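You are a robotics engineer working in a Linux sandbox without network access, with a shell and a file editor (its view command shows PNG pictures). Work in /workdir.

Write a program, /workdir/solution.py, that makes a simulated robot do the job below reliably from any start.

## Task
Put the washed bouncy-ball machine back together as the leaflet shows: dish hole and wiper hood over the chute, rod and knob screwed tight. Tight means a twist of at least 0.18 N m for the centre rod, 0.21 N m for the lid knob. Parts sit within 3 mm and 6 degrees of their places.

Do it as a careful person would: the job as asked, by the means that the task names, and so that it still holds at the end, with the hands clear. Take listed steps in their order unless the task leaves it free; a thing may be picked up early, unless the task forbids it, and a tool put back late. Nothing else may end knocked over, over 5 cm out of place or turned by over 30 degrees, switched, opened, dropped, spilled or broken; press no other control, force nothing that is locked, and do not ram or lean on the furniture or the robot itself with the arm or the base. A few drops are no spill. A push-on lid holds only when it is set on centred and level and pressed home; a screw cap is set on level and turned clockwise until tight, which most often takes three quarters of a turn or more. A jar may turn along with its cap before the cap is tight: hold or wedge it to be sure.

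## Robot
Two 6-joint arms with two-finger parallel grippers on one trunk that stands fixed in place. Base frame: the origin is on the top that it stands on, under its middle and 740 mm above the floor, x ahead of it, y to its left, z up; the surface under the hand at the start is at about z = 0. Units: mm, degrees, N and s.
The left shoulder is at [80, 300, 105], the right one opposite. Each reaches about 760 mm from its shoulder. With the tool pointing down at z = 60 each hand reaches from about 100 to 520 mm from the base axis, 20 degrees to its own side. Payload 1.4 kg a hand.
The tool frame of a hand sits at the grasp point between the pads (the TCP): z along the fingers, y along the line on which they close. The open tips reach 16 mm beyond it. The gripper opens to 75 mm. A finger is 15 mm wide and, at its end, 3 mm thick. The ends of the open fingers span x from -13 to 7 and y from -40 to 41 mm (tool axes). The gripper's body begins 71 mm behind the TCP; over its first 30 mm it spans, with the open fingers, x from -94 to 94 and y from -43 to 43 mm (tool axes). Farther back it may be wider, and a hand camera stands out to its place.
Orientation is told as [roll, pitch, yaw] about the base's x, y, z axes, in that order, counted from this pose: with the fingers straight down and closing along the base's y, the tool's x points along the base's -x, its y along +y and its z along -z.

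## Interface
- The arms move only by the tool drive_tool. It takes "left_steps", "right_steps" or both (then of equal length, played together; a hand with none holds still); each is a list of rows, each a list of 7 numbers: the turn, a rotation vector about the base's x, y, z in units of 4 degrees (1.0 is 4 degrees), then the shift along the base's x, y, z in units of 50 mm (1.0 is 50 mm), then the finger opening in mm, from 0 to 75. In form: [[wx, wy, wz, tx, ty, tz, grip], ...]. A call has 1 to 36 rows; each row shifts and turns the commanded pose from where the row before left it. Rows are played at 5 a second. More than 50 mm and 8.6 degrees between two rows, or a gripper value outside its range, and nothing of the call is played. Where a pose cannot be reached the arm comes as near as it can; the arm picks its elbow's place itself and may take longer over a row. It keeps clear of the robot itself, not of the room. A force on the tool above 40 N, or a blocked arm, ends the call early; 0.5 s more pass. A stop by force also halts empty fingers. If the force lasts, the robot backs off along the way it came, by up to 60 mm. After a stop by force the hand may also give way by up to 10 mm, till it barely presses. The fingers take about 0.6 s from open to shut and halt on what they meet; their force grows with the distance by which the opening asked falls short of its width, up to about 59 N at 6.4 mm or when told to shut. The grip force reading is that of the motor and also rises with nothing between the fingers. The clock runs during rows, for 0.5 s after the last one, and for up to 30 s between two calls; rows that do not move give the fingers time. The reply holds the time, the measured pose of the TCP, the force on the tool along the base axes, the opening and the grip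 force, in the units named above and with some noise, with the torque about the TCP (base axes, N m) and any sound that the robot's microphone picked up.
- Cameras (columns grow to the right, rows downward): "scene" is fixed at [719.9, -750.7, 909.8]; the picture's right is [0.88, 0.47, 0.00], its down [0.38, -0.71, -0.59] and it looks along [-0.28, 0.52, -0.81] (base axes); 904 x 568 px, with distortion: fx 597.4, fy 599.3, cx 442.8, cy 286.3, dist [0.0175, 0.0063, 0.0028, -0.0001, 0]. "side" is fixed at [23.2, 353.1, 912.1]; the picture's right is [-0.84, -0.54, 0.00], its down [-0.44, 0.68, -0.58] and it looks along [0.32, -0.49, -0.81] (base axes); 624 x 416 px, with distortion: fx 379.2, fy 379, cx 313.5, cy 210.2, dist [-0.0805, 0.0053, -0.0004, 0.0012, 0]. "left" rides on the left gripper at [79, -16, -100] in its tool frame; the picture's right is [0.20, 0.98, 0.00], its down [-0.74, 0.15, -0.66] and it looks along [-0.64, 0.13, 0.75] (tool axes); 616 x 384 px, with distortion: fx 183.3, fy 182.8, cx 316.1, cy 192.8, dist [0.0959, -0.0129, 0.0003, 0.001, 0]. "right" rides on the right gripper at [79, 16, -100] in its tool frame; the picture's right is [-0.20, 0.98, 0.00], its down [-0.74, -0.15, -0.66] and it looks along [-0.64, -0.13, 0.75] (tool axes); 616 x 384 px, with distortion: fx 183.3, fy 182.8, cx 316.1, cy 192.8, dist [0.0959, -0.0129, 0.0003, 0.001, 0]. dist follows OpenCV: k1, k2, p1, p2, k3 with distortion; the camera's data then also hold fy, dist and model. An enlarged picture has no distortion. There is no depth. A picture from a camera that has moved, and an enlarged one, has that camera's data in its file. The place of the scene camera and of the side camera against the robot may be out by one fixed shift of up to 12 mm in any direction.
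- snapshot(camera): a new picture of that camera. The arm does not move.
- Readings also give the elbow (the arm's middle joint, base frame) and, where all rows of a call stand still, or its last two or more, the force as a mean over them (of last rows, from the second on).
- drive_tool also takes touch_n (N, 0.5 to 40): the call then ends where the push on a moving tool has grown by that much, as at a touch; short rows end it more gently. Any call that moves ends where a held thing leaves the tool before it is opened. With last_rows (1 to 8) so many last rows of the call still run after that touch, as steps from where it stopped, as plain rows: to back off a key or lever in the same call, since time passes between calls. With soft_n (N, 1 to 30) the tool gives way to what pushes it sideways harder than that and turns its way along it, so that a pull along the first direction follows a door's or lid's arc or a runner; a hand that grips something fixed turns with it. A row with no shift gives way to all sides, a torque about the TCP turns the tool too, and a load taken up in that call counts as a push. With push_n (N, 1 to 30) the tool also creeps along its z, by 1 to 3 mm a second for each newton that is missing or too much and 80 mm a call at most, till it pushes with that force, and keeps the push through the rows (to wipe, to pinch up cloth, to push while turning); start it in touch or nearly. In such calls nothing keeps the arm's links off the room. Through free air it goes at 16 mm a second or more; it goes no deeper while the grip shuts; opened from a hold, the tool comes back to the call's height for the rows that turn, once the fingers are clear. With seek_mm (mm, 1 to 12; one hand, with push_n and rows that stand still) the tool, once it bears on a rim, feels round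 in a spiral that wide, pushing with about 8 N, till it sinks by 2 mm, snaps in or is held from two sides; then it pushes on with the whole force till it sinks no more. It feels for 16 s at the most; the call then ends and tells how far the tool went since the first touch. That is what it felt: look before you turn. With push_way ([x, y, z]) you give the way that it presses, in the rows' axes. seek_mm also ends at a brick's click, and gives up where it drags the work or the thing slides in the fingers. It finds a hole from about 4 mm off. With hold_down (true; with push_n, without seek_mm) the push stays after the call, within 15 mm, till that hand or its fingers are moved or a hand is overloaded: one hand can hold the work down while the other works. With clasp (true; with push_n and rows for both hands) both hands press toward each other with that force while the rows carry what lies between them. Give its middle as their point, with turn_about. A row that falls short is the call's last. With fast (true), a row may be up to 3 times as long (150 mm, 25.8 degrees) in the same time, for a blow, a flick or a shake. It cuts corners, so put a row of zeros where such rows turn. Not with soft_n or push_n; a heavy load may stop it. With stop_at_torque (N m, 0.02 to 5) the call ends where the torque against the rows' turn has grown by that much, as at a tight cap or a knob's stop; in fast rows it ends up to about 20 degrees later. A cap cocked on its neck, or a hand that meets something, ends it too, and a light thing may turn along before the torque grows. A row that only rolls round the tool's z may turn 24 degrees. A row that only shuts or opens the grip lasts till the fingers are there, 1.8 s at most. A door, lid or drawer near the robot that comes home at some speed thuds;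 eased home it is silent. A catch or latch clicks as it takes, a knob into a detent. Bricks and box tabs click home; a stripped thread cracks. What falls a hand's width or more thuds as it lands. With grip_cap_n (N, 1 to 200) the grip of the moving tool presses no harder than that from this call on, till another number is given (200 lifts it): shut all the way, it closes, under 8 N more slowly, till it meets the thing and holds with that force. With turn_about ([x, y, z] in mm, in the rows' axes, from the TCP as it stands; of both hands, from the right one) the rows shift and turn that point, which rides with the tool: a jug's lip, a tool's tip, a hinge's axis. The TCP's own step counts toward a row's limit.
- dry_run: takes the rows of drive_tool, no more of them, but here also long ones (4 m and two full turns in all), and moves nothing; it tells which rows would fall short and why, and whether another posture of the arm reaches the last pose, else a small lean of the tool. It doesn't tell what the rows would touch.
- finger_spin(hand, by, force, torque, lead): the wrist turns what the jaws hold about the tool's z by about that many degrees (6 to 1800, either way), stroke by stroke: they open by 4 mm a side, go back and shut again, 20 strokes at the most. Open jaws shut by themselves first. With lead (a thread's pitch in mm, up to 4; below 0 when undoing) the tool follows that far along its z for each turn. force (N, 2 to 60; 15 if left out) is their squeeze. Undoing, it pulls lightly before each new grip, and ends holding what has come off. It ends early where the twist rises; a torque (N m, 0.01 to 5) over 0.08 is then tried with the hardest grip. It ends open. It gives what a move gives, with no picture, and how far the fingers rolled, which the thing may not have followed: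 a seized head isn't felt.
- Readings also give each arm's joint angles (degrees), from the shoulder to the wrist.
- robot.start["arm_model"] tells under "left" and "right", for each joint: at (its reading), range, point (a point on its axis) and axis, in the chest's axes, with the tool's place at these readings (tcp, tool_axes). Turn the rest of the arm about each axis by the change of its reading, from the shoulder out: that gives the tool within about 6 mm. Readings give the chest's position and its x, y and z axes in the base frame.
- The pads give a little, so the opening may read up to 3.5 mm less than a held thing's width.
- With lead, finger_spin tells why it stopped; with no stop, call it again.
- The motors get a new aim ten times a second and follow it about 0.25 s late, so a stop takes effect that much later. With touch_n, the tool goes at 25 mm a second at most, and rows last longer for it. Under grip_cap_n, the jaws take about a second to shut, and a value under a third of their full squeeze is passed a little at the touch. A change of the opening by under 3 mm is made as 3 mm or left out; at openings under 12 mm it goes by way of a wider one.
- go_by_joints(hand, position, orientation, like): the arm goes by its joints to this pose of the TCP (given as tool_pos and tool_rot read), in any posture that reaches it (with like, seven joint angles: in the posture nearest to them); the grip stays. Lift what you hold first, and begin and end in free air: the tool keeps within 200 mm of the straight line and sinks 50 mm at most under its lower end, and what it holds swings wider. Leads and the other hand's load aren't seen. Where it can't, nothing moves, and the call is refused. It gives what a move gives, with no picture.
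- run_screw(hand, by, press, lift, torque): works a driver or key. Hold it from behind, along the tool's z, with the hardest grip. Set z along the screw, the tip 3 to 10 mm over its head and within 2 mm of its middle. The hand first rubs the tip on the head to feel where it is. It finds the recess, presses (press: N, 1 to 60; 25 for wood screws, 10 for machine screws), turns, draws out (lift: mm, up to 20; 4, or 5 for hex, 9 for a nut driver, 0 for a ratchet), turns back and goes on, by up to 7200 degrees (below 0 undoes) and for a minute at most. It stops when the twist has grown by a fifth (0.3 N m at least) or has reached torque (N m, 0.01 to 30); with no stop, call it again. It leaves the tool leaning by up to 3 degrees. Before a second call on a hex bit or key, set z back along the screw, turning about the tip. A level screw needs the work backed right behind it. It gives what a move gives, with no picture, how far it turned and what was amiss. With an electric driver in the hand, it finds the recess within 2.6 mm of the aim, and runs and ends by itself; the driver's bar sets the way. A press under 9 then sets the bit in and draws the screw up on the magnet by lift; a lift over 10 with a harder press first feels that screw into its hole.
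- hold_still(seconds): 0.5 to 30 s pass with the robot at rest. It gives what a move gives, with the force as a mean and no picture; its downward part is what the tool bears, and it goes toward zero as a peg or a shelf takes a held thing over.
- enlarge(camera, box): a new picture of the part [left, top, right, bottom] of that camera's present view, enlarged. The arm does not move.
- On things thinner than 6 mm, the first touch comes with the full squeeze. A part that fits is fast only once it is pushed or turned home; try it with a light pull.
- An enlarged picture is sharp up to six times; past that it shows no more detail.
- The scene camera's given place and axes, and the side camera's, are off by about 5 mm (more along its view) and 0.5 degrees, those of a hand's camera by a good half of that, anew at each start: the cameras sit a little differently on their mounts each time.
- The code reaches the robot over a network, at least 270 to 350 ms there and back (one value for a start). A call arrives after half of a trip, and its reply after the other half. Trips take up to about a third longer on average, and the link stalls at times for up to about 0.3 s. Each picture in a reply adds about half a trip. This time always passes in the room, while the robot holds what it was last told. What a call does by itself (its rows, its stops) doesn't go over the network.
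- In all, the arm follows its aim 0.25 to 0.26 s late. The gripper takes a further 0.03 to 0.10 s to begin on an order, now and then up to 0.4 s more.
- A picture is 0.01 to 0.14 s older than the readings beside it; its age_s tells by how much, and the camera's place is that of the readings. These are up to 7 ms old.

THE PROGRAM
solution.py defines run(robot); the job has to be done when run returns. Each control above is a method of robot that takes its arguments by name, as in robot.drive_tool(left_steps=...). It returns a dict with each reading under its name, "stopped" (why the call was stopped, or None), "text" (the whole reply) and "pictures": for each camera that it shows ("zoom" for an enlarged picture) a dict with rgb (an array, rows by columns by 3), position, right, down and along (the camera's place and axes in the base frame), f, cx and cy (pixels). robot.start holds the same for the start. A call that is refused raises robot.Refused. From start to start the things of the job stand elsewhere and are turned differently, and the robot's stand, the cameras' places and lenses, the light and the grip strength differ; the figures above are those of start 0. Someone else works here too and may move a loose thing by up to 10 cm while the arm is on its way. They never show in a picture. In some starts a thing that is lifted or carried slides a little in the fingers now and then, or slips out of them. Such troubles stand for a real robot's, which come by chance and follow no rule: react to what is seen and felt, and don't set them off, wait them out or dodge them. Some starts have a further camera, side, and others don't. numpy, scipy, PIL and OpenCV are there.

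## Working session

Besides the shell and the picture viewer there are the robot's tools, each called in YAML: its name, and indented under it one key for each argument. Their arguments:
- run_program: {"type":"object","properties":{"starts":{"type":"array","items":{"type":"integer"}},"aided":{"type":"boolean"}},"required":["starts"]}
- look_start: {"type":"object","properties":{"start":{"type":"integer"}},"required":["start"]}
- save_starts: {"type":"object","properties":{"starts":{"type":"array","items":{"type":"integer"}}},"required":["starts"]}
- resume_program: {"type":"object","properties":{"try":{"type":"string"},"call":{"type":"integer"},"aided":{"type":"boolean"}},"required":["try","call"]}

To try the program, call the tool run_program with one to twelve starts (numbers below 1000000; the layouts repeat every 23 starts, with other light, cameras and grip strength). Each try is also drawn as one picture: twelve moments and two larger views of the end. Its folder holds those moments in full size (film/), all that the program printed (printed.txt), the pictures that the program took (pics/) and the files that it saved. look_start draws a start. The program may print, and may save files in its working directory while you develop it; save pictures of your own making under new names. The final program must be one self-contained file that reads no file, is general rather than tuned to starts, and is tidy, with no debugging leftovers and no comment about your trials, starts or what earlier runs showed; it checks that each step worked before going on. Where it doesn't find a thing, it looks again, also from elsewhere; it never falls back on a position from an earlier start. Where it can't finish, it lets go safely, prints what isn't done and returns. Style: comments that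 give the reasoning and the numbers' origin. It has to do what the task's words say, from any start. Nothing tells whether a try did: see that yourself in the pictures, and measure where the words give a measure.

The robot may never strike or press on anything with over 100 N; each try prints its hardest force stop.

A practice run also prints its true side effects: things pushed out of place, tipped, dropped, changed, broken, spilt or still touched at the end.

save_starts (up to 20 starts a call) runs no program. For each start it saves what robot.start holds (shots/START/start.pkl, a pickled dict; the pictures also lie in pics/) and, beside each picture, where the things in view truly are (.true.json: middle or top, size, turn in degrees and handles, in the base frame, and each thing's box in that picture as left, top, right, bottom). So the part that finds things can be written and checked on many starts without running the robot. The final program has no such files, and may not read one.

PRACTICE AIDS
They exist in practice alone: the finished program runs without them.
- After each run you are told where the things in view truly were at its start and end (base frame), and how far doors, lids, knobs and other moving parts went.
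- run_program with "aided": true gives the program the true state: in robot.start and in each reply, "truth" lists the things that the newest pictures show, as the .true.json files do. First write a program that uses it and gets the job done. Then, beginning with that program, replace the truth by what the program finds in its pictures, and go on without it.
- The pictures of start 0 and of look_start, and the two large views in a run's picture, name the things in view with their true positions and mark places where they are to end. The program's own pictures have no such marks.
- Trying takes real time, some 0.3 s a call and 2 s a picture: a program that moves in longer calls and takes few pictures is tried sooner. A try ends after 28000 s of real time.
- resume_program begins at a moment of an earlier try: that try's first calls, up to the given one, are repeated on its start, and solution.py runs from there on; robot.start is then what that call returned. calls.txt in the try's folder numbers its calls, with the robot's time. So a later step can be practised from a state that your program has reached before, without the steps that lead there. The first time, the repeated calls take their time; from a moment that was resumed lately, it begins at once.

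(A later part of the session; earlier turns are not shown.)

run_program:
  starts: [139,140,141,142,143,144,145,146,147,148,149,150]
  aided: true

```text
start 139: the program ran to its end; ended at 479 s after 183 calls; force stops 0; side effects: none; picture: runs/028_start139/film.png
truly, at the start (base frame, mm): machine foot middle [183.0, -46.0, 82.0], turned 152.0 degrees; coin cup middle [181.0, 278.0, 18.0], turned 7.0 degrees; ball chute middle [509.0, 77.0, 17.0], turned -22.0 degrees; machine body middle [602.0, 251.0, 50.0], turned 30.0 degrees; coin mechanism middle [375.0, 246.0, 27.0], turned 105.0 degrees; hopper dish middle [177.0, 418.0, 19.0], turned 88.0 degrees; pocket wheel middle [230.0, 140.0, 12.0], turned 91.0 degrees; wiper plate middle [385.0, -3.0, 12.0], turned 74.0 degrees; clear globe middle [427.0, -248.0, 50.0], turned -89.0 degrees; machine lid middle [243.0, -312.0, 16.0], turned -109.0 degrees; centre rod middle [365.0, -146.0, 58.0], turned -106.0 degrees; lid knob middle [356.0, 106.0, 10.0], turned 135.0 degrees; ball machine leaflet middle [656.0, -199.0, 133.0], turned -88.0 degrees; sealed jar of bouncy balls middle [670.0, 480.0, 61.0], turned -90.0 degrees
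truly, at the end (base frame, mm): machine foot middle [183.0, -46.0, 82.0], turned 152.0 degrees; coin cup middle [181.0, 278.0, 18.0], turned 7.0 degrees; ball chute middle [509.0, 77.0, 17.0], turned -22.0 degrees; machine body middle [602.0, 251.0, 50.0], turned 30.0 degrees; coin mechanism middle [392.0, 239.0, 27.0], turned 60.0 degrees; hopper dish middle [177.0, 418.0, 19.0], turned 88.0 degrees; pocket wheel middle [230.0, 140.0, 12.0], turned 91.0 degrees; wiper plate middle [385.0, -3.0, 12.0], turned 74.0 degrees; clear globe middle [475.0, -169.0, 50.0], turned 24.0 degrees; machine lid middle [243.0, -312.0, 16.0], turned -109.0 degrees; centre rod middle [365.0, -146.0, 58.0], turned -106.0 degrees; lid knob middle [356.0, 106.0, 10.0], turned 135.0 degrees; ball machine leaflet middle [656.0, -199.0, 133.0], turned -88.0 degrees
mechanism2: laid 57 seen 57 ok end 0
globe1: laid 90 seen 90 [out of the left arm's reach] end 180
chute1: no lay

start 140: the program ran to its end; ended at 888 s after 315 calls; force stops 0; side effects: none; picture: runs/028_start140/film.png
truly, at the start (base frame, mm): machine foot middle [273.0, -15.0, 82.0], turned -87.0 degrees; coin cup middle [490.0, 99.0, 18.0], turned 145.0 degrees; ball chute middle [96.0, 38.0, 17.0], turned -170.0 degrees; machine body middle [453.0, -37.0, 50.0], turned 20.0 degrees; coin mechanism middle [325.0, 120.0, 27.0], turned -83.0 degrees; hopper dish middle [481.0, 304.0, 19.0], turned 138.0 degrees; pocket wheel middle [57.0, -135.0, 12.0], turned -100.0 degrees; wiper plate middle [289.0, -215.0, 12.0], turned 85.0 degrees; clear globe middle [468.0, -377.0, 50.0], turned -83.0 degrees; machine lid middle [247.0, -363.0, 16.0], turned -98.0 degrees; centre rod middle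 [516.0, -277.0, 58.0], turned -99.0 degrees; lid knob middle [327.0, -120.0, 10.0], turned -88.0 degrees; ball machine leaflet middle [658.0, -251.0, 133.0], turned -92.0 degrees; sealed jar of bouncy balls middle [670.0, 380.0, 61.0], turned -90.0 degrees
truly, at the end (base frame, mm): machine foot middle [273.0, -15.0, 82.0], turned -87.0 degrees; coin cup middle [474.0, 76.0, 18.0], turned 89.0 degrees; ball chute middle [96.0, 38.0, 17.0], turned -170.0 degrees; machine body middle [234.0, 320.0, 50.0], turned 119.0 degrees; coin mechanism middle [325.0, 120.0, 27.0], turned -83.0 degrees; hopper dish middle [481.0, 304.0, 19.0], turned 138.0 degrees; pocket wheel middle [57.0, -135.0, 12.0], turned -100.0 degrees; wiper plate middle [289.0, -215.0, 12.0], turned 85.0 degrees; clear globe middle [468.0, -377.0, 50.0], turned -83.0 degrees; machine lid middle [247.0, -363.0, 16.0], turned -98.0 degrees; centre rod middle [516.0, -277.0, 58.0], turned -99.0 degrees; lid knob middle [209.0, 150.0, 10.0], turned 164.0 degrees; sealed jar of bouncy balls middle [670.0, 380.0, 61.0], turned -90.0 degrees; ball machine leaflet middle [658.0, -251.0, 133.0], turned -92.0 degrees
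body1: laid 90 seen 90 ok end 0
knob1: laid 90 seen 90 ok ok end 0
cup2: laid 90 seen 90 moved ok moved ok end 0

start 141: the program ran to its end; ended at 767 s after 279 calls; force stops 0; side effects: none; picture: runs/028_start141/film.png
truly, at the start (base frame, mm): machine foot middle [380.0, 84.0, 82.0], turned 90.0 degrees; coin cup middle [149.0, 33.0, 18.0], turned 16.0 degrees; ball chute middle [162.0, 136.0, 17.0], turned -118.0 degrees; machine body middle [363.0, 371.0, 50.0], turned -124.0 degrees; coin mechanism middle [194.0, 309.0, 27.0], turned -30.0 degrees; hopper dish middle [160.0, 440.0, 19.0], turned -162.0 degrees; pocket wheel middle [254.0, -79.0, 12.0], turned -68.0 degrees; wiper plate middle [400.0, -217.0, 12.0], turned -84.0 degrees; clear globe middle [435.0, -406.0, 50.0], turned -87.0 degrees; machine lid middle [247.0, -278.0, 16.0], turned -162.0 degrees; centre rod middle [487.0, -138.0, 58.0], turned -72.0 degrees; lid knob middle [409.0, -96.0, 10.0], turned 152.0 degrees; ball machine leaflet middle [653.0, -186.0, 133.0], turned -88.0 degrees; sealed jar of bouncy balls middle [670.0, 480.0, 61.0], turned -90.0 degrees
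truly, at the end (base frame, mm): machine foot middle [380.0, 84.0, 82.0], turned 90.0 degrees; coin cup middle [149.0, 33.0, 18.0], turned 16.0 degrees; ball chute middle [225.0, 228.0, 17.0], turned -88.0 degrees; machine body middle [593.0, 400.0, 50.0], turned -123.0 degrees; coin mechanism middle [194.0, 309.0, 27.0], turned -30.0 degrees; hopper dish middle [160.0, 440.0, 19.0], turned -162.0 degrees; pocket wheel middle [254.0, -79.0, 12.0], turned -68.0 degrees; wiper plate middle [400.0, -217.0, 12.0], turned -84.0 degrees; clear globe middle [435.0, -406.0, 50.0], turned -87.0 degrees; machine lid middle [247.0, -278.0, 16.0], turned -162.0 degrees; centre rod middle [511.0, -2.0, 58.0], turned 24.0 degrees; lid knob middle [409.0, -96.0, 10.0], turned 152.0 degrees
rod1: laid 95 seen 95 ok end 0
body4: laid 90 seen 89 [the left hand can't be lined up] end 180
chute3: laid 90 seen 90 ok end 0

start 142: the program ran to its end; ended at 736 s after 271 calls; force stops 0; side effects: none; picture: runs/028_start142/film.png
truly, at the start (base frame, mm): machine foot middle [378.0, -178.0, 82.0], turned -178.0 degrees; coin cup middle [256.0, -84.0, 18.0], turned -62.0 degrees; ball chute middle [534.0, -189.0, 17.0], turned 0.0 degrees; machine body middle [470.0, 186.0, 50.0], turned 134.0 degrees; coin mechanism middle [218.0, -179.0, 27.0], turned -145.0 degrees; hopper dish middle [249.0, 68.0, 19.0], turned -128.0 degrees; pocket wheel middle [272.0, -367.0, 12.0], turned 170.0 degrees; wiper plate middle [396.0, -343.0, 12.0], turned -94.0 degrees; clear globe middle [475.0, -574.0, 50.0], turned 168.0 degrees; machine lid middle [95.0, -511.0, 16.0], turned -44.0 degrees; centre rod middle [450.0, -469.0, 58.0], turned -107.0 degrees;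 lid knob middle [442.0, -27.0, 10.0], turned -139.0 degrees; sealed jar of bouncy balls middle [670.0, 180.0, 61.0], turned -90.0 degrees; ball machine leaflet middle [662.0, -523.0, 133.0], turned -91.0 degrees; red tape gun middle [229.0, 654.0, 29.0], turned 10.0 degrees
truly, at the end (base frame, mm): machine foot middle [378.0, -178.0, 82.0], turned -178.0 degrees; coin cup middle [256.0, -84.0, 18.0], turned -62.0 degrees; ball chute middle [534.0, -189.0, 17.0], turned 0.0 degrees; machine body middle [470.0, 186.0, 50.0], turned 134.0 degrees; coin mechanism middle [243.0, 198.0, 27.0], turned -180.0 degrees; hopper dish middle [249.0, 68.0, 19.0], turned -128.0 degrees; pocket wheel middle [272.0, -367.0, 12.0], turned 170.0 degrees; wiper plate middle [396.0, -343.0, 12.0], turned -94.0 degrees; clear globe middle [555.0, -42.0, 57.0], turned -119.0 degrees; machine lid middle [95.0, -511.0, 16.0], turned -44.0 degrees; centre rod middle [450.0, -469.0, 58.0], turned -107.0 degrees; lid knob middle [471.0, 27.0, 10.0], turned 178.0 degrees; sealed jar of bouncy balls middle [670.0, 180.0, 61.0], turned -90.0 degrees
mechanism1: laid 90 seen 91 ok end 0
globe1: laid 90 seen 90 GAVE UP no grasp can stand the globe up
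knob1: laid 90 seen 90 ok ok end 0

start 143: the program ran to its end; ended at 645 s after 219 calls; force stops 0; side effects: none; picture: runs/028_start143/film.png
truly, at the start (base frame, mm): machine foot middle [298.0, -83.0, 82.0], turned -179.0 degrees; coin cup middle [180.0, -179.0, 18.0], turned -22.0 degrees; ball chute middle [437.0, 145.0, 17.0], turned -107.0 degrees; machine body middle [601.0, -53.0, 50.0], turned -131.0 degrees; coin mechanism middle [449.0, -106.0, 27.0], turned -130.0 degrees; hopper dish middle [182.0, 123.0, 19.0], turned 180.0 degrees; pocket wheel middle [222.0, -358.0, 12.0], turned -154.0 degrees; wiper plate middle [441.0, -219.0, 12.0], turned 159.0 degrees; clear globe middle [333.0, -604.0, 50.0], turned -156.0 degrees; machine lid middle [83.0, -545.0, 16.0], turned 23.0 degrees; centre rod middle [482.0, -415.0, 58.0], turned -52.0 degrees; lid knob middle [505.0, -354.0, 10.0], turned 169.0 degrees; sealed jar of bouncy balls middle [670.0, 180.0, 61.0], turned -90.0 degrees; ball machine leaflet middle [657.0, -487.0, 133.0], turned -91.0 degrees; red tape gun middle [229.0, 654.0, 29.0], turned 10.0 degrees
truly, at the end (base frame, mm): machine foot middle [298.0, -83.0, 82.0], turned -179.0 degrees; coin cup middle [180.0, -179.0, 18.0], turned -22.0 degrees; ball chute middle [437.0, 145.0, 17.0], turned -107.0 degrees; machine body middle [490.0, 23.0, 50.0], turned 180.0 degrees; coin mechanism middle [556.0, -134.0, 27.0], turned -150.0 degrees; hopper dish middle [182.0, 123.0, 19.0], turned 180.0 degrees; pocket wheel middle [222.0, -358.0, 12.0], turned -154.0 degrees; wiper plate middle [441.0, -219.0, 12.0], turned 159.0 degrees; clear globe middle [333.0, -604.0, 50.0], turned -156.0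 degrees; machine lid middle [83.0, -545.0, 16.0], turned 23.0 degrees; centre rod middle [423.0, -432.0, 9.0], turned -145.0 degrees; lid knob middle [505.0, -354.0, 10.0], turned 169.0 degrees; sealed jar of bouncy balls middle [670.0, 180.0, 61.0], turned -90.0 degrees; ball machine leaflet middle [657.0, -487.0, 133.0], turned -91.0 degrees; red tape gun middle [229.0, 654.0, 29.0], turned 10.0 degrees
body2: laid 90 seen 90 ok end 0
rod1: laid 95 seen 97 GAVE UP no grasp can stand the rod up
mechanism2: laid 57 seen 57 ok end 0

start 144: the program ran to its end; ended at 735 s after 271 calls; force stops 0; side effects: none; picture: runs/028_start144/film.png
truly, at the start (base frame, mm): machine foot middle [303.0, 58.0, 82.0], turned -87.0 degrees; coin cup middle [137.0, 122.0, 18.0], turned 174.0 degrees; ball chute middle [532.0, 310.0, 17.0], turned -105.0 degrees; machine body middle [306.0, 466.0, 50.0], turned -174.0 degrees; coin mechanism middle [514.0, -109.0, 27.0], turned -114.0 degrees; hopper dish middle [234.0, 300.0, 19.0], turned -179.0 degrees; pocket wheel middle [288.0, -110.0, 12.0], turned 57.0 degrees; wiper plate middle [420.0, -136.0, 12.0], turned -2.0 degrees; clear globe middle [429.0, -380.0, 50.0], turned 95.0 degrees; machine lid middle [255.0, -363.0, 16.0], turned -94.0 degrees; centre rod middle [392.0, -269.0, 58.0], turned -81.0 degrees; lid knob middle [438.0, 134.0, 10.0], turned -51.0 degrees; ball machine leaflet middle [654.0, -240.0, 133.0], turned -90.0 degrees; sealed jar of bouncy balls middle [670.0, 430.0, 61.0], turned -90.0 degrees
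truly, at the end (base frame, mm): machine foot middle [303.0, 58.0, 82.0], turned -87.0 degrees; coin cup middle [166.0, -144.0, 18.0], turned 180.0 degrees; ball chute middle [532.0, 310.0, 17.0], turned -105.0 degrees; machine body middle [306.0, 466.0, 50.0], turned -174.0 degrees; coin mechanism middle [548.0, 86.0, 27.0], turned -149.0 degrees; hopper dish middle [234.0, 300.0, 19.0], turned -179.0 degrees; pocket wheel middle [288.0, -110.0, 12.0], turned 57.0 degrees; wiper plate middle [420.0, -136.0, 12.0], turned -2.0 degrees; clear globe middle [429.0, -380.0, 50.0], turned 95.0 degrees; machine lid middle [255.0, -363.0, 16.0], turned -94.0 degrees; centre rod middle [288.0, -234.0, 58.0], turned -94.0 degrees; lid knob middle [438.0, 134.0, 10.0], turned -51.0 degrees
mechanism1: laid 90 seen 90 ok end 0
rod1: laid 95 seen 95 ok end 0
cup1: laid 90 seen 90 [the cup doesn't stand as it seemed to] ok end 0

start 145: the program ran to its end; ended at 857 s after 308 calls; force stops 0; side effects: none; picture: runs/028_start145/film.png
truly, at the start (base frame, mm): machine foot middle [305.0, 215.0, 82.0], turned -3.0 degrees; coin cup middle [366.0, 579.0, 18.0], turned 35.0 degrees; ball chute middle [342.0, 58.0, 17.0], turned 157.0 degrees; machine body middle [616.0, 289.0, 50.0], turned 179.0 degrees; coin mechanism middle [109.0, 149.0, 27.0], turned -77.0 degrees; hopper dish middle [289.0, 398.0, 19.0], turned 11.0 degrees; pocket wheel middle [151.0, 10.0, 12.0], turned 179.0 degrees; wiper plate middle [349.0, -75.0, 12.0], turned -12.0 degrees; clear globe middle [342.0, -262.0, 50.0], turned -22.0 degrees; machine lid middle [138.0, -164.0, 16.0], turned -176.0 degrees; centre rod middle [471.0, 21.0, 58.0], turned -65.0 degrees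; lid knob middle [481.0, 72.0, 10.0], turned 104.0 degrees; ball machine leaflet middle [642.0, -107.0, 133.0], turned -93.0 degrees; red toy fish middle [320.0, -665.0, 20.0], turned -65.0 degrees; sealed jar of bouncy balls middle [670.0, 580.0, 61.0], turned -90.0 degrees
truly, at the end (base frame, mm): machine foot middle [305.0, 215.0, 82.0], turned -3.0 degrees; coin cup middle [366.0, 579.0, 18.0], turned 35.0 degrees; ball chute middle [342.0, 58.0, 17.0], turned 157.0 degrees; machine body middle [616.0, 289.0, 50.0], turned 179.0 degrees; coin mechanism middle [163.0, 134.0, 27.0], turned 119.0 degrees; hopper dish middle [289.0, 398.0, 19.0], turned 11.0 degrees; pocket wheel middle [151.0, 10.0, 12.0], turned 179.0 degrees; wiper plate middle [349.0, -75.0, 12.0], turned -12.0 degrees; clear globe middle [267.0, -281.0, 50.0], turned -83.0 degrees; machine lid middle [138.0, -164.0, 16.0], turned -176.0 degrees; centre rod middle [471.0, 21.0, 58.0], turned -65.0 degrees; lid knob middle [481.0, 72.0, 10.0], turned 104.0 degrees; red toy fish middle [320.0, -665.0, 20.0], turned -65.0 degrees
mechanism2: laid 57 seen 58 ok end 0
globe1: laid 90 seen 90 [the globe doesn't stand as it seemed to] [the globe doesn't stand as it seemed to] ok end 180
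chute1: no lay

start 146: the program ran to its end; ended at 726 s after 246 calls; force stops 0; side effects: none; picture: runs/028_start146/film.png
truly, at the start (base frame, mm): machine foot middle [300.0, -160.0, 82.0], turned 76.0 degrees; coin cup middle [155.0, -79.0, 18.0], turned 95.0 degrees; ball chute middle [547.0, -32.0, 17.0], turned -100.0 degrees; machine body middle [360.0, 65.0, 50.0], turned -133.0 degrees; coin mechanism middle [491.0, 142.0, 27.0], turned -71.0 degrees; hopper dish middle [157.0, 56.0, 19.0], turned 29.0 degrees; pocket wheel middle [317.0, -365.0, 12.0], turned 116.0 degrees; wiper plate middle [538.0, -137.0, 12.0], turned 109.0 degrees; clear globe middle [389.0, -597.0, 50.0], turned -167.0 degrees; machine lid middle [122.0, -500.0, 16.0], turned 86.0 degrees; centre rod middle [427.0, -387.0, 58.0], turned -106.0 degrees; lid knob middle [450.0, -164.0, 10.0], turned 2.0 degrees; ball machine leaflet middle [624.0, -399.0, 133.0], turned -90.0 degrees; sealed jar of bouncy balls middle [670.0, 280.0, 61.0], turned -90.0 degrees
truly, at the end (base frame, mm): machine foot middle [300.0, -160.0, 82.0], turned 76.0 degrees; coin cup middle [235.0, -447.0, 18.0], turned -88.0 degrees; ball chute middle [547.0, -32.0, 17.0], turned -100.0 degrees; machine body middle [374.0, 36.0, 50.0], turned -90.0 degrees; coin mechanism middle [491.0, 142.0, 27.0], turned -71.0 degrees; hopper dish middle [157.0, 56.0, 19.0], turned 29.0 degrees; pocket wheel middle [317.0, -365.0, 12.0], turned 116.0 degrees; wiper plate middle [538.0, -137.0, 12.0], turned 109.0 degrees; clear globe middle [389.0, -597.0, 50.0], turned -167.0 degrees; machine lid middle [122.0, -501.0, 16.0], turned 86.0 degrees; centre rod middle [427.0,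 -387.0, 58.0], turned -106.0 degrees; lid knob middle [375.0, 140.0, 10.0], turned 36.0 degrees; ball machine leaflet middle [624.0, -399.0, 133.0], turned -90.0 degrees
body1: laid 90 seen 90 ok end 0
knob1: laid 90 seen 90 ok end 0
cup2: laid 90 seen 90 moved moved ok end 0

start 147: the program ran to its end; ended at 806 s after 295 calls; force stops 0; side effects: none; picture: runs/028_start147/film.png
truly, at the start (base frame, mm): machine foot middle [311.0, 57.0, 82.0], turned -96.0 degrees; coin cup middle [250.0, 354.0, 18.0], turned 73.0 degrees; ball chute middle [210.0, 189.0, 17.0], turned -10.0 degrees; machine body middle [547.0, 163.0, 50.0], turned -147.0 degrees; coin mechanism middle [307.0, 217.0, 27.0], turned -136.0 degrees; hopper dish middle [469.0, 432.0, 19.0], turned -47.0 degrees; pocket wheel middle [113.0, -120.0, 12.0], turned 163.0 degrees; wiper plate middle [285.0, -95.0, 12.0], turned 90.0 degrees; clear globe middle [410.0, -247.0, 50.0], turned -5.0 degrees; machine lid middle [240.0, -322.0, 16.0], turned 96.0 degrees; centre rod middle [493.0, -126.0, 58.0], turned -73.0 degrees; lid knob middle [511.0, -177.0, 10.0], turned -72.0 degrees; ball machine leaflet middle [656.0, -186.0, 133.0], turned -93.0 degrees; sealed jar of bouncy balls middle [670.0, 480.0, 61.0], turned -90.0 degrees
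truly, at the end (base frame, mm): machine foot middle [311.0, 57.0, 82.0], turned -96.0 degrees; coin cup middle [250.0, 354.0, 18.0], turned 73.0 degrees; ball chute middle [135.0, 21.0, 17.0], turned 30.0 degrees; machine body middle [517.0, 145.0, 50.0], turned 89.0 degrees; coin mechanism middle [307.0, 217.0, 27.0], turned -136.0 degrees; hopper dish middle [469.0, 432.0, 19.0], turned -47.0 degrees; pocket wheel middle [113.0, -120.0, 12.0], turned 163.0 degrees; wiper plate middle [285.0, -95.0, 12.0], turned 90.0 degrees; clear globe middle [410.0, -247.0, 50.0], turned -5.0 degrees; machine lid middle [240.0, -322.0, 16.0], turned 96.0 degrees; centre rod middle [492.0, -322.0, 9.0], turned 145.0 degrees; lid knob middle [511.0, -177.0, 10.0], turned -72.0 degrees
rod1: laid 95 seen 94 GAVE UP no grasp can stand the rod up
body4: laid 90 seen 90 ok end 0
chute3: laid 90 seen 90 ok end 0

start 148: the program ran to its end; ended at 479 s after 179 calls; force stops 0; side effects: none; picture: runs/028_start148/film.png
truly, at the start (base frame, mm): machine foot middle [308.0, -35.0, 82.0], turned -91.0 degrees; coin cup middle [128.0, -79.0, 18.0], turned 149.0 degrees; ball chute middle [187.0, 82.0, 17.0], turned 68.0 degrees; machine body middle [433.0, 383.0, 50.0], turned -151.0 degrees; coin mechanism middle [387.0, -160.0, 27.0], turned 29.0 degrees; hopper dish middle [256.0, 315.0, 19.0], turned 65.0 degrees; pocket wheel middle [200.0, -202.0, 12.0], turned 61.0 degrees; wiper plate middle [458.0, -57.0, 12.0], turned -101.0 degrees; clear globe middle [380.0, -345.0, 50.0], turned -97.0 degrees; machine lid middle [202.0, -371.0, 16.0], turned 152.0 degrees; centre rod middle [398.0, -229.0, 58.0], turned -90.0 degrees; lid knob middle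 [522.0, 52.0, 10.0], turned -74.0 degrees; ball machine leaflet middle [651.0, -257.0, 133.0], turned -87.0 degrees; sealed jar of bouncy balls middle [670.0, 380.0, 61.0], turned -90.0 degrees
truly, at the end (base frame, mm): machine foot middle [308.0, -35.0, 82.0], turned -91.0 degrees; coin cup middle [128.0, -79.0, 18.0], turned 149.0 degrees; ball chute middle [187.0, 82.0, 17.0], turned 68.0 degrees; machine body middle [433.0, 383.0, 50.0], turned -151.0 degrees; coin mechanism middle [387.0, -160.0, 27.0], turned 29.0 degrees; hopper dish middle [256.0, 315.0, 19.0], turned 65.0 degrees; pocket wheel middle [200.0, -202.0, 12.0], turned 61.0 degrees; wiper plate middle [458.0, -57.0, 12.0], turned -101.0 degrees; clear globe middle [369.0, -342.0, 50.0], turned -83.0 degrees; machine lid middle [202.0, -371.0, 16.0], turned 152.0 degrees; centre rod middle [398.0, -229.0, 58.0], turned -90.0 degrees; lid knob middle [549.0, 96.0, 10.0], turned -53.0 degrees; sealed jar of bouncy balls middle [670.0, 380.0, 61.0], turned -90.0 degrees; ball machine leaflet middle [651.0, -257.0, 133.0], turned -87.0 degrees
mechanism1: no lay
globe1: laid 90 seen 90 ok end 0
knob1: laid 90 seen 90 ok end 0

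start 149: the program ran to its end; ended at 829 s after 291 calls; force stops 0; side effects: none; picture: runs/028_start149/film.png
truly, at the start (base frame, mm): machine foot middle [312.0, -179.0, 82.0], turned 20.0 degrees; coin cup middle [139.0, -109.0, 18.0], turned 62.0 degrees; ball chute middle [336.0, 70.0, 17.0], turned 14.0 degrees; machine body middle [490.0, 75.0, 50.0], turned -130.0 degrees; coin mechanism middle [529.0, -101.0, 27.0], turned 2.0 degrees; hopper dish middle [154.0, 110.0, 19.0], turned 61.0 degrees; pocket wheel middle [258.0, -413.0, 12.0], turned -96.0 degrees; wiper plate middle [457.0, -612.0, 12.0], turned 83.0 degrees; clear globe middle [329.0, -643.0, 50.0], turned -6.0 degrees; machine lid middle [147.0, -572.0, 16.0], turned 88.0 degrees; centre rod middle [461.0, -492.0, 58.0], turned -110.0 degrees; lid knob middle [387.0, -356.0, 10.0], turned -178.0 degrees; sealed jar of bouncy balls middle [670.0, 180.0, 61.0], turned -90.0 degrees; ball machine leaflet middle [657.0, -502.0, 133.0], turned -90.0 degrees; red tape gun middle [229.0, 654.0, 29.0], turned 10.0 degrees
truly, at the end (base frame, mm): machine foot middle [312.0, -179.0, 82.0], turned 20.0 degrees; coin cup middle [139.0, -109.0, 18.0], turned 62.0 degrees; ball chute middle [336.0, 70.0, 17.0], turned 14.0 degrees; machine body middle [504.0, 70.0, 50.0], turned -119.0 degrees; coin mechanism middle [485.0, -111.0, 27.0], turned 1.0 degrees; hopper dish middle [154.0, 110.0, 19.0], turned 61.0 degrees; pocket wheel middle [258.0, -413.0, 12.0], turned -96.0 degrees; wiper plate middle [457.0, -612.0, 12.0], turned 83.0 degrees; clear globe middle [329.0, -643.0, 50.0], turned -6.0 degrees; machine lid middle [147.0, -572.0, 16.0], turned 88.0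 degrees; centre rod middle [478.0, -423.0, 9.0], turned -6.0 degrees; lid knob middle [385.0, -356.0, 10.0], turned -176.0 degrees; sealed jar of bouncy balls middle [670.0, 180.0, 61.0], turned -90.0 degrees; red tape gun middle [229.0, 654.0, 29.0], turned 10.0 degrees; ball machine leaflet middle [657.0, -502.0, 133.0], turned -90.0 degrees
body2: laid 90 seen 89 ok end 0
rod1: laid 95 seen 96 ok ok GAVE UP no grasp can stand the rod up
mechanism2: laid 57 seen 57 ok end 0

start 150: the program ran to its end; ended at 698 s after 235 calls; force stops 0; side effects: none; picture: runs/028_start150/film.png
truly, at the start (base frame, mm): machine foot middle [337.0, -86.0, 82.0], turned -90.0 degrees; coin cup middle [361.0, 104.0, 18.0], turned 154.0 degrees; ball chute middle [275.0, 91.0, 17.0], turned 74.0 degrees; machine body middle [522.0, -58.0, 50.0], turned -95.0 degrees; coin mechanism middle [96.0, 107.0, 27.0], turned 82.0 degrees; hopper dish middle [253.0, 255.0, 19.0], turned 96.0 degrees; pocket wheel middle [245.0, -344.0, 12.0], turned 60.0 degrees; wiper plate middle [424.0, -236.0, 12.0], turned 137.0 degrees; clear globe middle [465.0, -459.0, 50.0], turned -165.0 degrees; machine lid middle [158.0, -530.0, 16.0], turned 48.0 degrees; centre rod middle [518.0, -256.0, 58.0], turned -81.0 degrees; lid knob middle [322.0, -467.0, 10.0], turned -136.0 degrees; ball machine leaflet middle [659.0, -393.0, 133.0], turned -91.0 degrees; sealed jar of bouncy balls middle [670.0, 280.0, 61.0], turned -90.0 degrees
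truly, at the end (base frame, mm): machine foot middle [337.0, -86.0, 82.0], turned -90.0 degrees; coin cup middle [411.0, 166.0, 14.0], turned 1.0 degrees; ball chute middle [275.0, 91.0, 17.0], turned 74.0 degrees; machine body middle [522.0, -58.0, 50.0], turned -95.0 degrees; coin mechanism middle [96.0, 107.0, 27.0], turned 82.0 degrees; hopper dish middle [253.0, 255.0, 19.0], turned 96.0 degrees; pocket wheel middle [245.0, -344.0, 12.0], turned 60.0 degrees; wiper plate middle [424.0, -236.0, 12.0], turned 137.0 degrees; clear globe middle [465.0, -459.0, 50.0], turned -165.0 degrees; machine lid middle [158.0, -530.0, 16.0], turned 48.0 degrees; centre rod middle [339.0, -288.0, 58.0], turned -75.0 degrees; lid knob middle [322.0, -467.0, 10.0], turned -136.0 degrees; sealed jar of bouncy balls middle [670.0, 280.0, 61.0], turned -90.0 degrees
mechanism1: no lay
rod1: laid 95 seen 95 ok end 0
cup1: laid 90 seen 90 moved moved moved moved moved moved end 90
```

```bash
cd /workdir; wc -l src/*; ls
```

```text
    84 src/a_geo.py
    97 src/b_kin.py
   136 src/c_shape.py
   105 src/d_parts.py
   100 src/e_view.py
   245 src/f_fit.py
   192 src/g_room.py
   157 src/h_plan.py
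   163 src/i_rig.py
   207 src/j_room.py
   366 src/jj_find.py
   568 src/k_job.py
  2420 total
armdata.py
armdata5844.pkl
armdata5845.pkl
armfit.pkl
armfit.py
armmodel.py
armmodel2.py
calib0.py
cams0.pkl
data0.py
dbg.py
dev.py
dims.json
dims.py
dims1.json
ed.py
findtest.py
fingerfit.py
ins.py
lie.py
mc.py
mk.py
mock.py
old
pics
plantest.py
prog_aided.py
prog_dry.py
prog_fr.py
prog_full.py
prog_head.py
prog_lie.py
prog_r.py
prog_screw.py
prog_x.py
pt.py
replay.py
runs
sheet.py
sheet2.py
shots
solution.py
src
st.py
start0
sv.py
tl2.py
tlog.py
truthinit.py
turns.py
view
```

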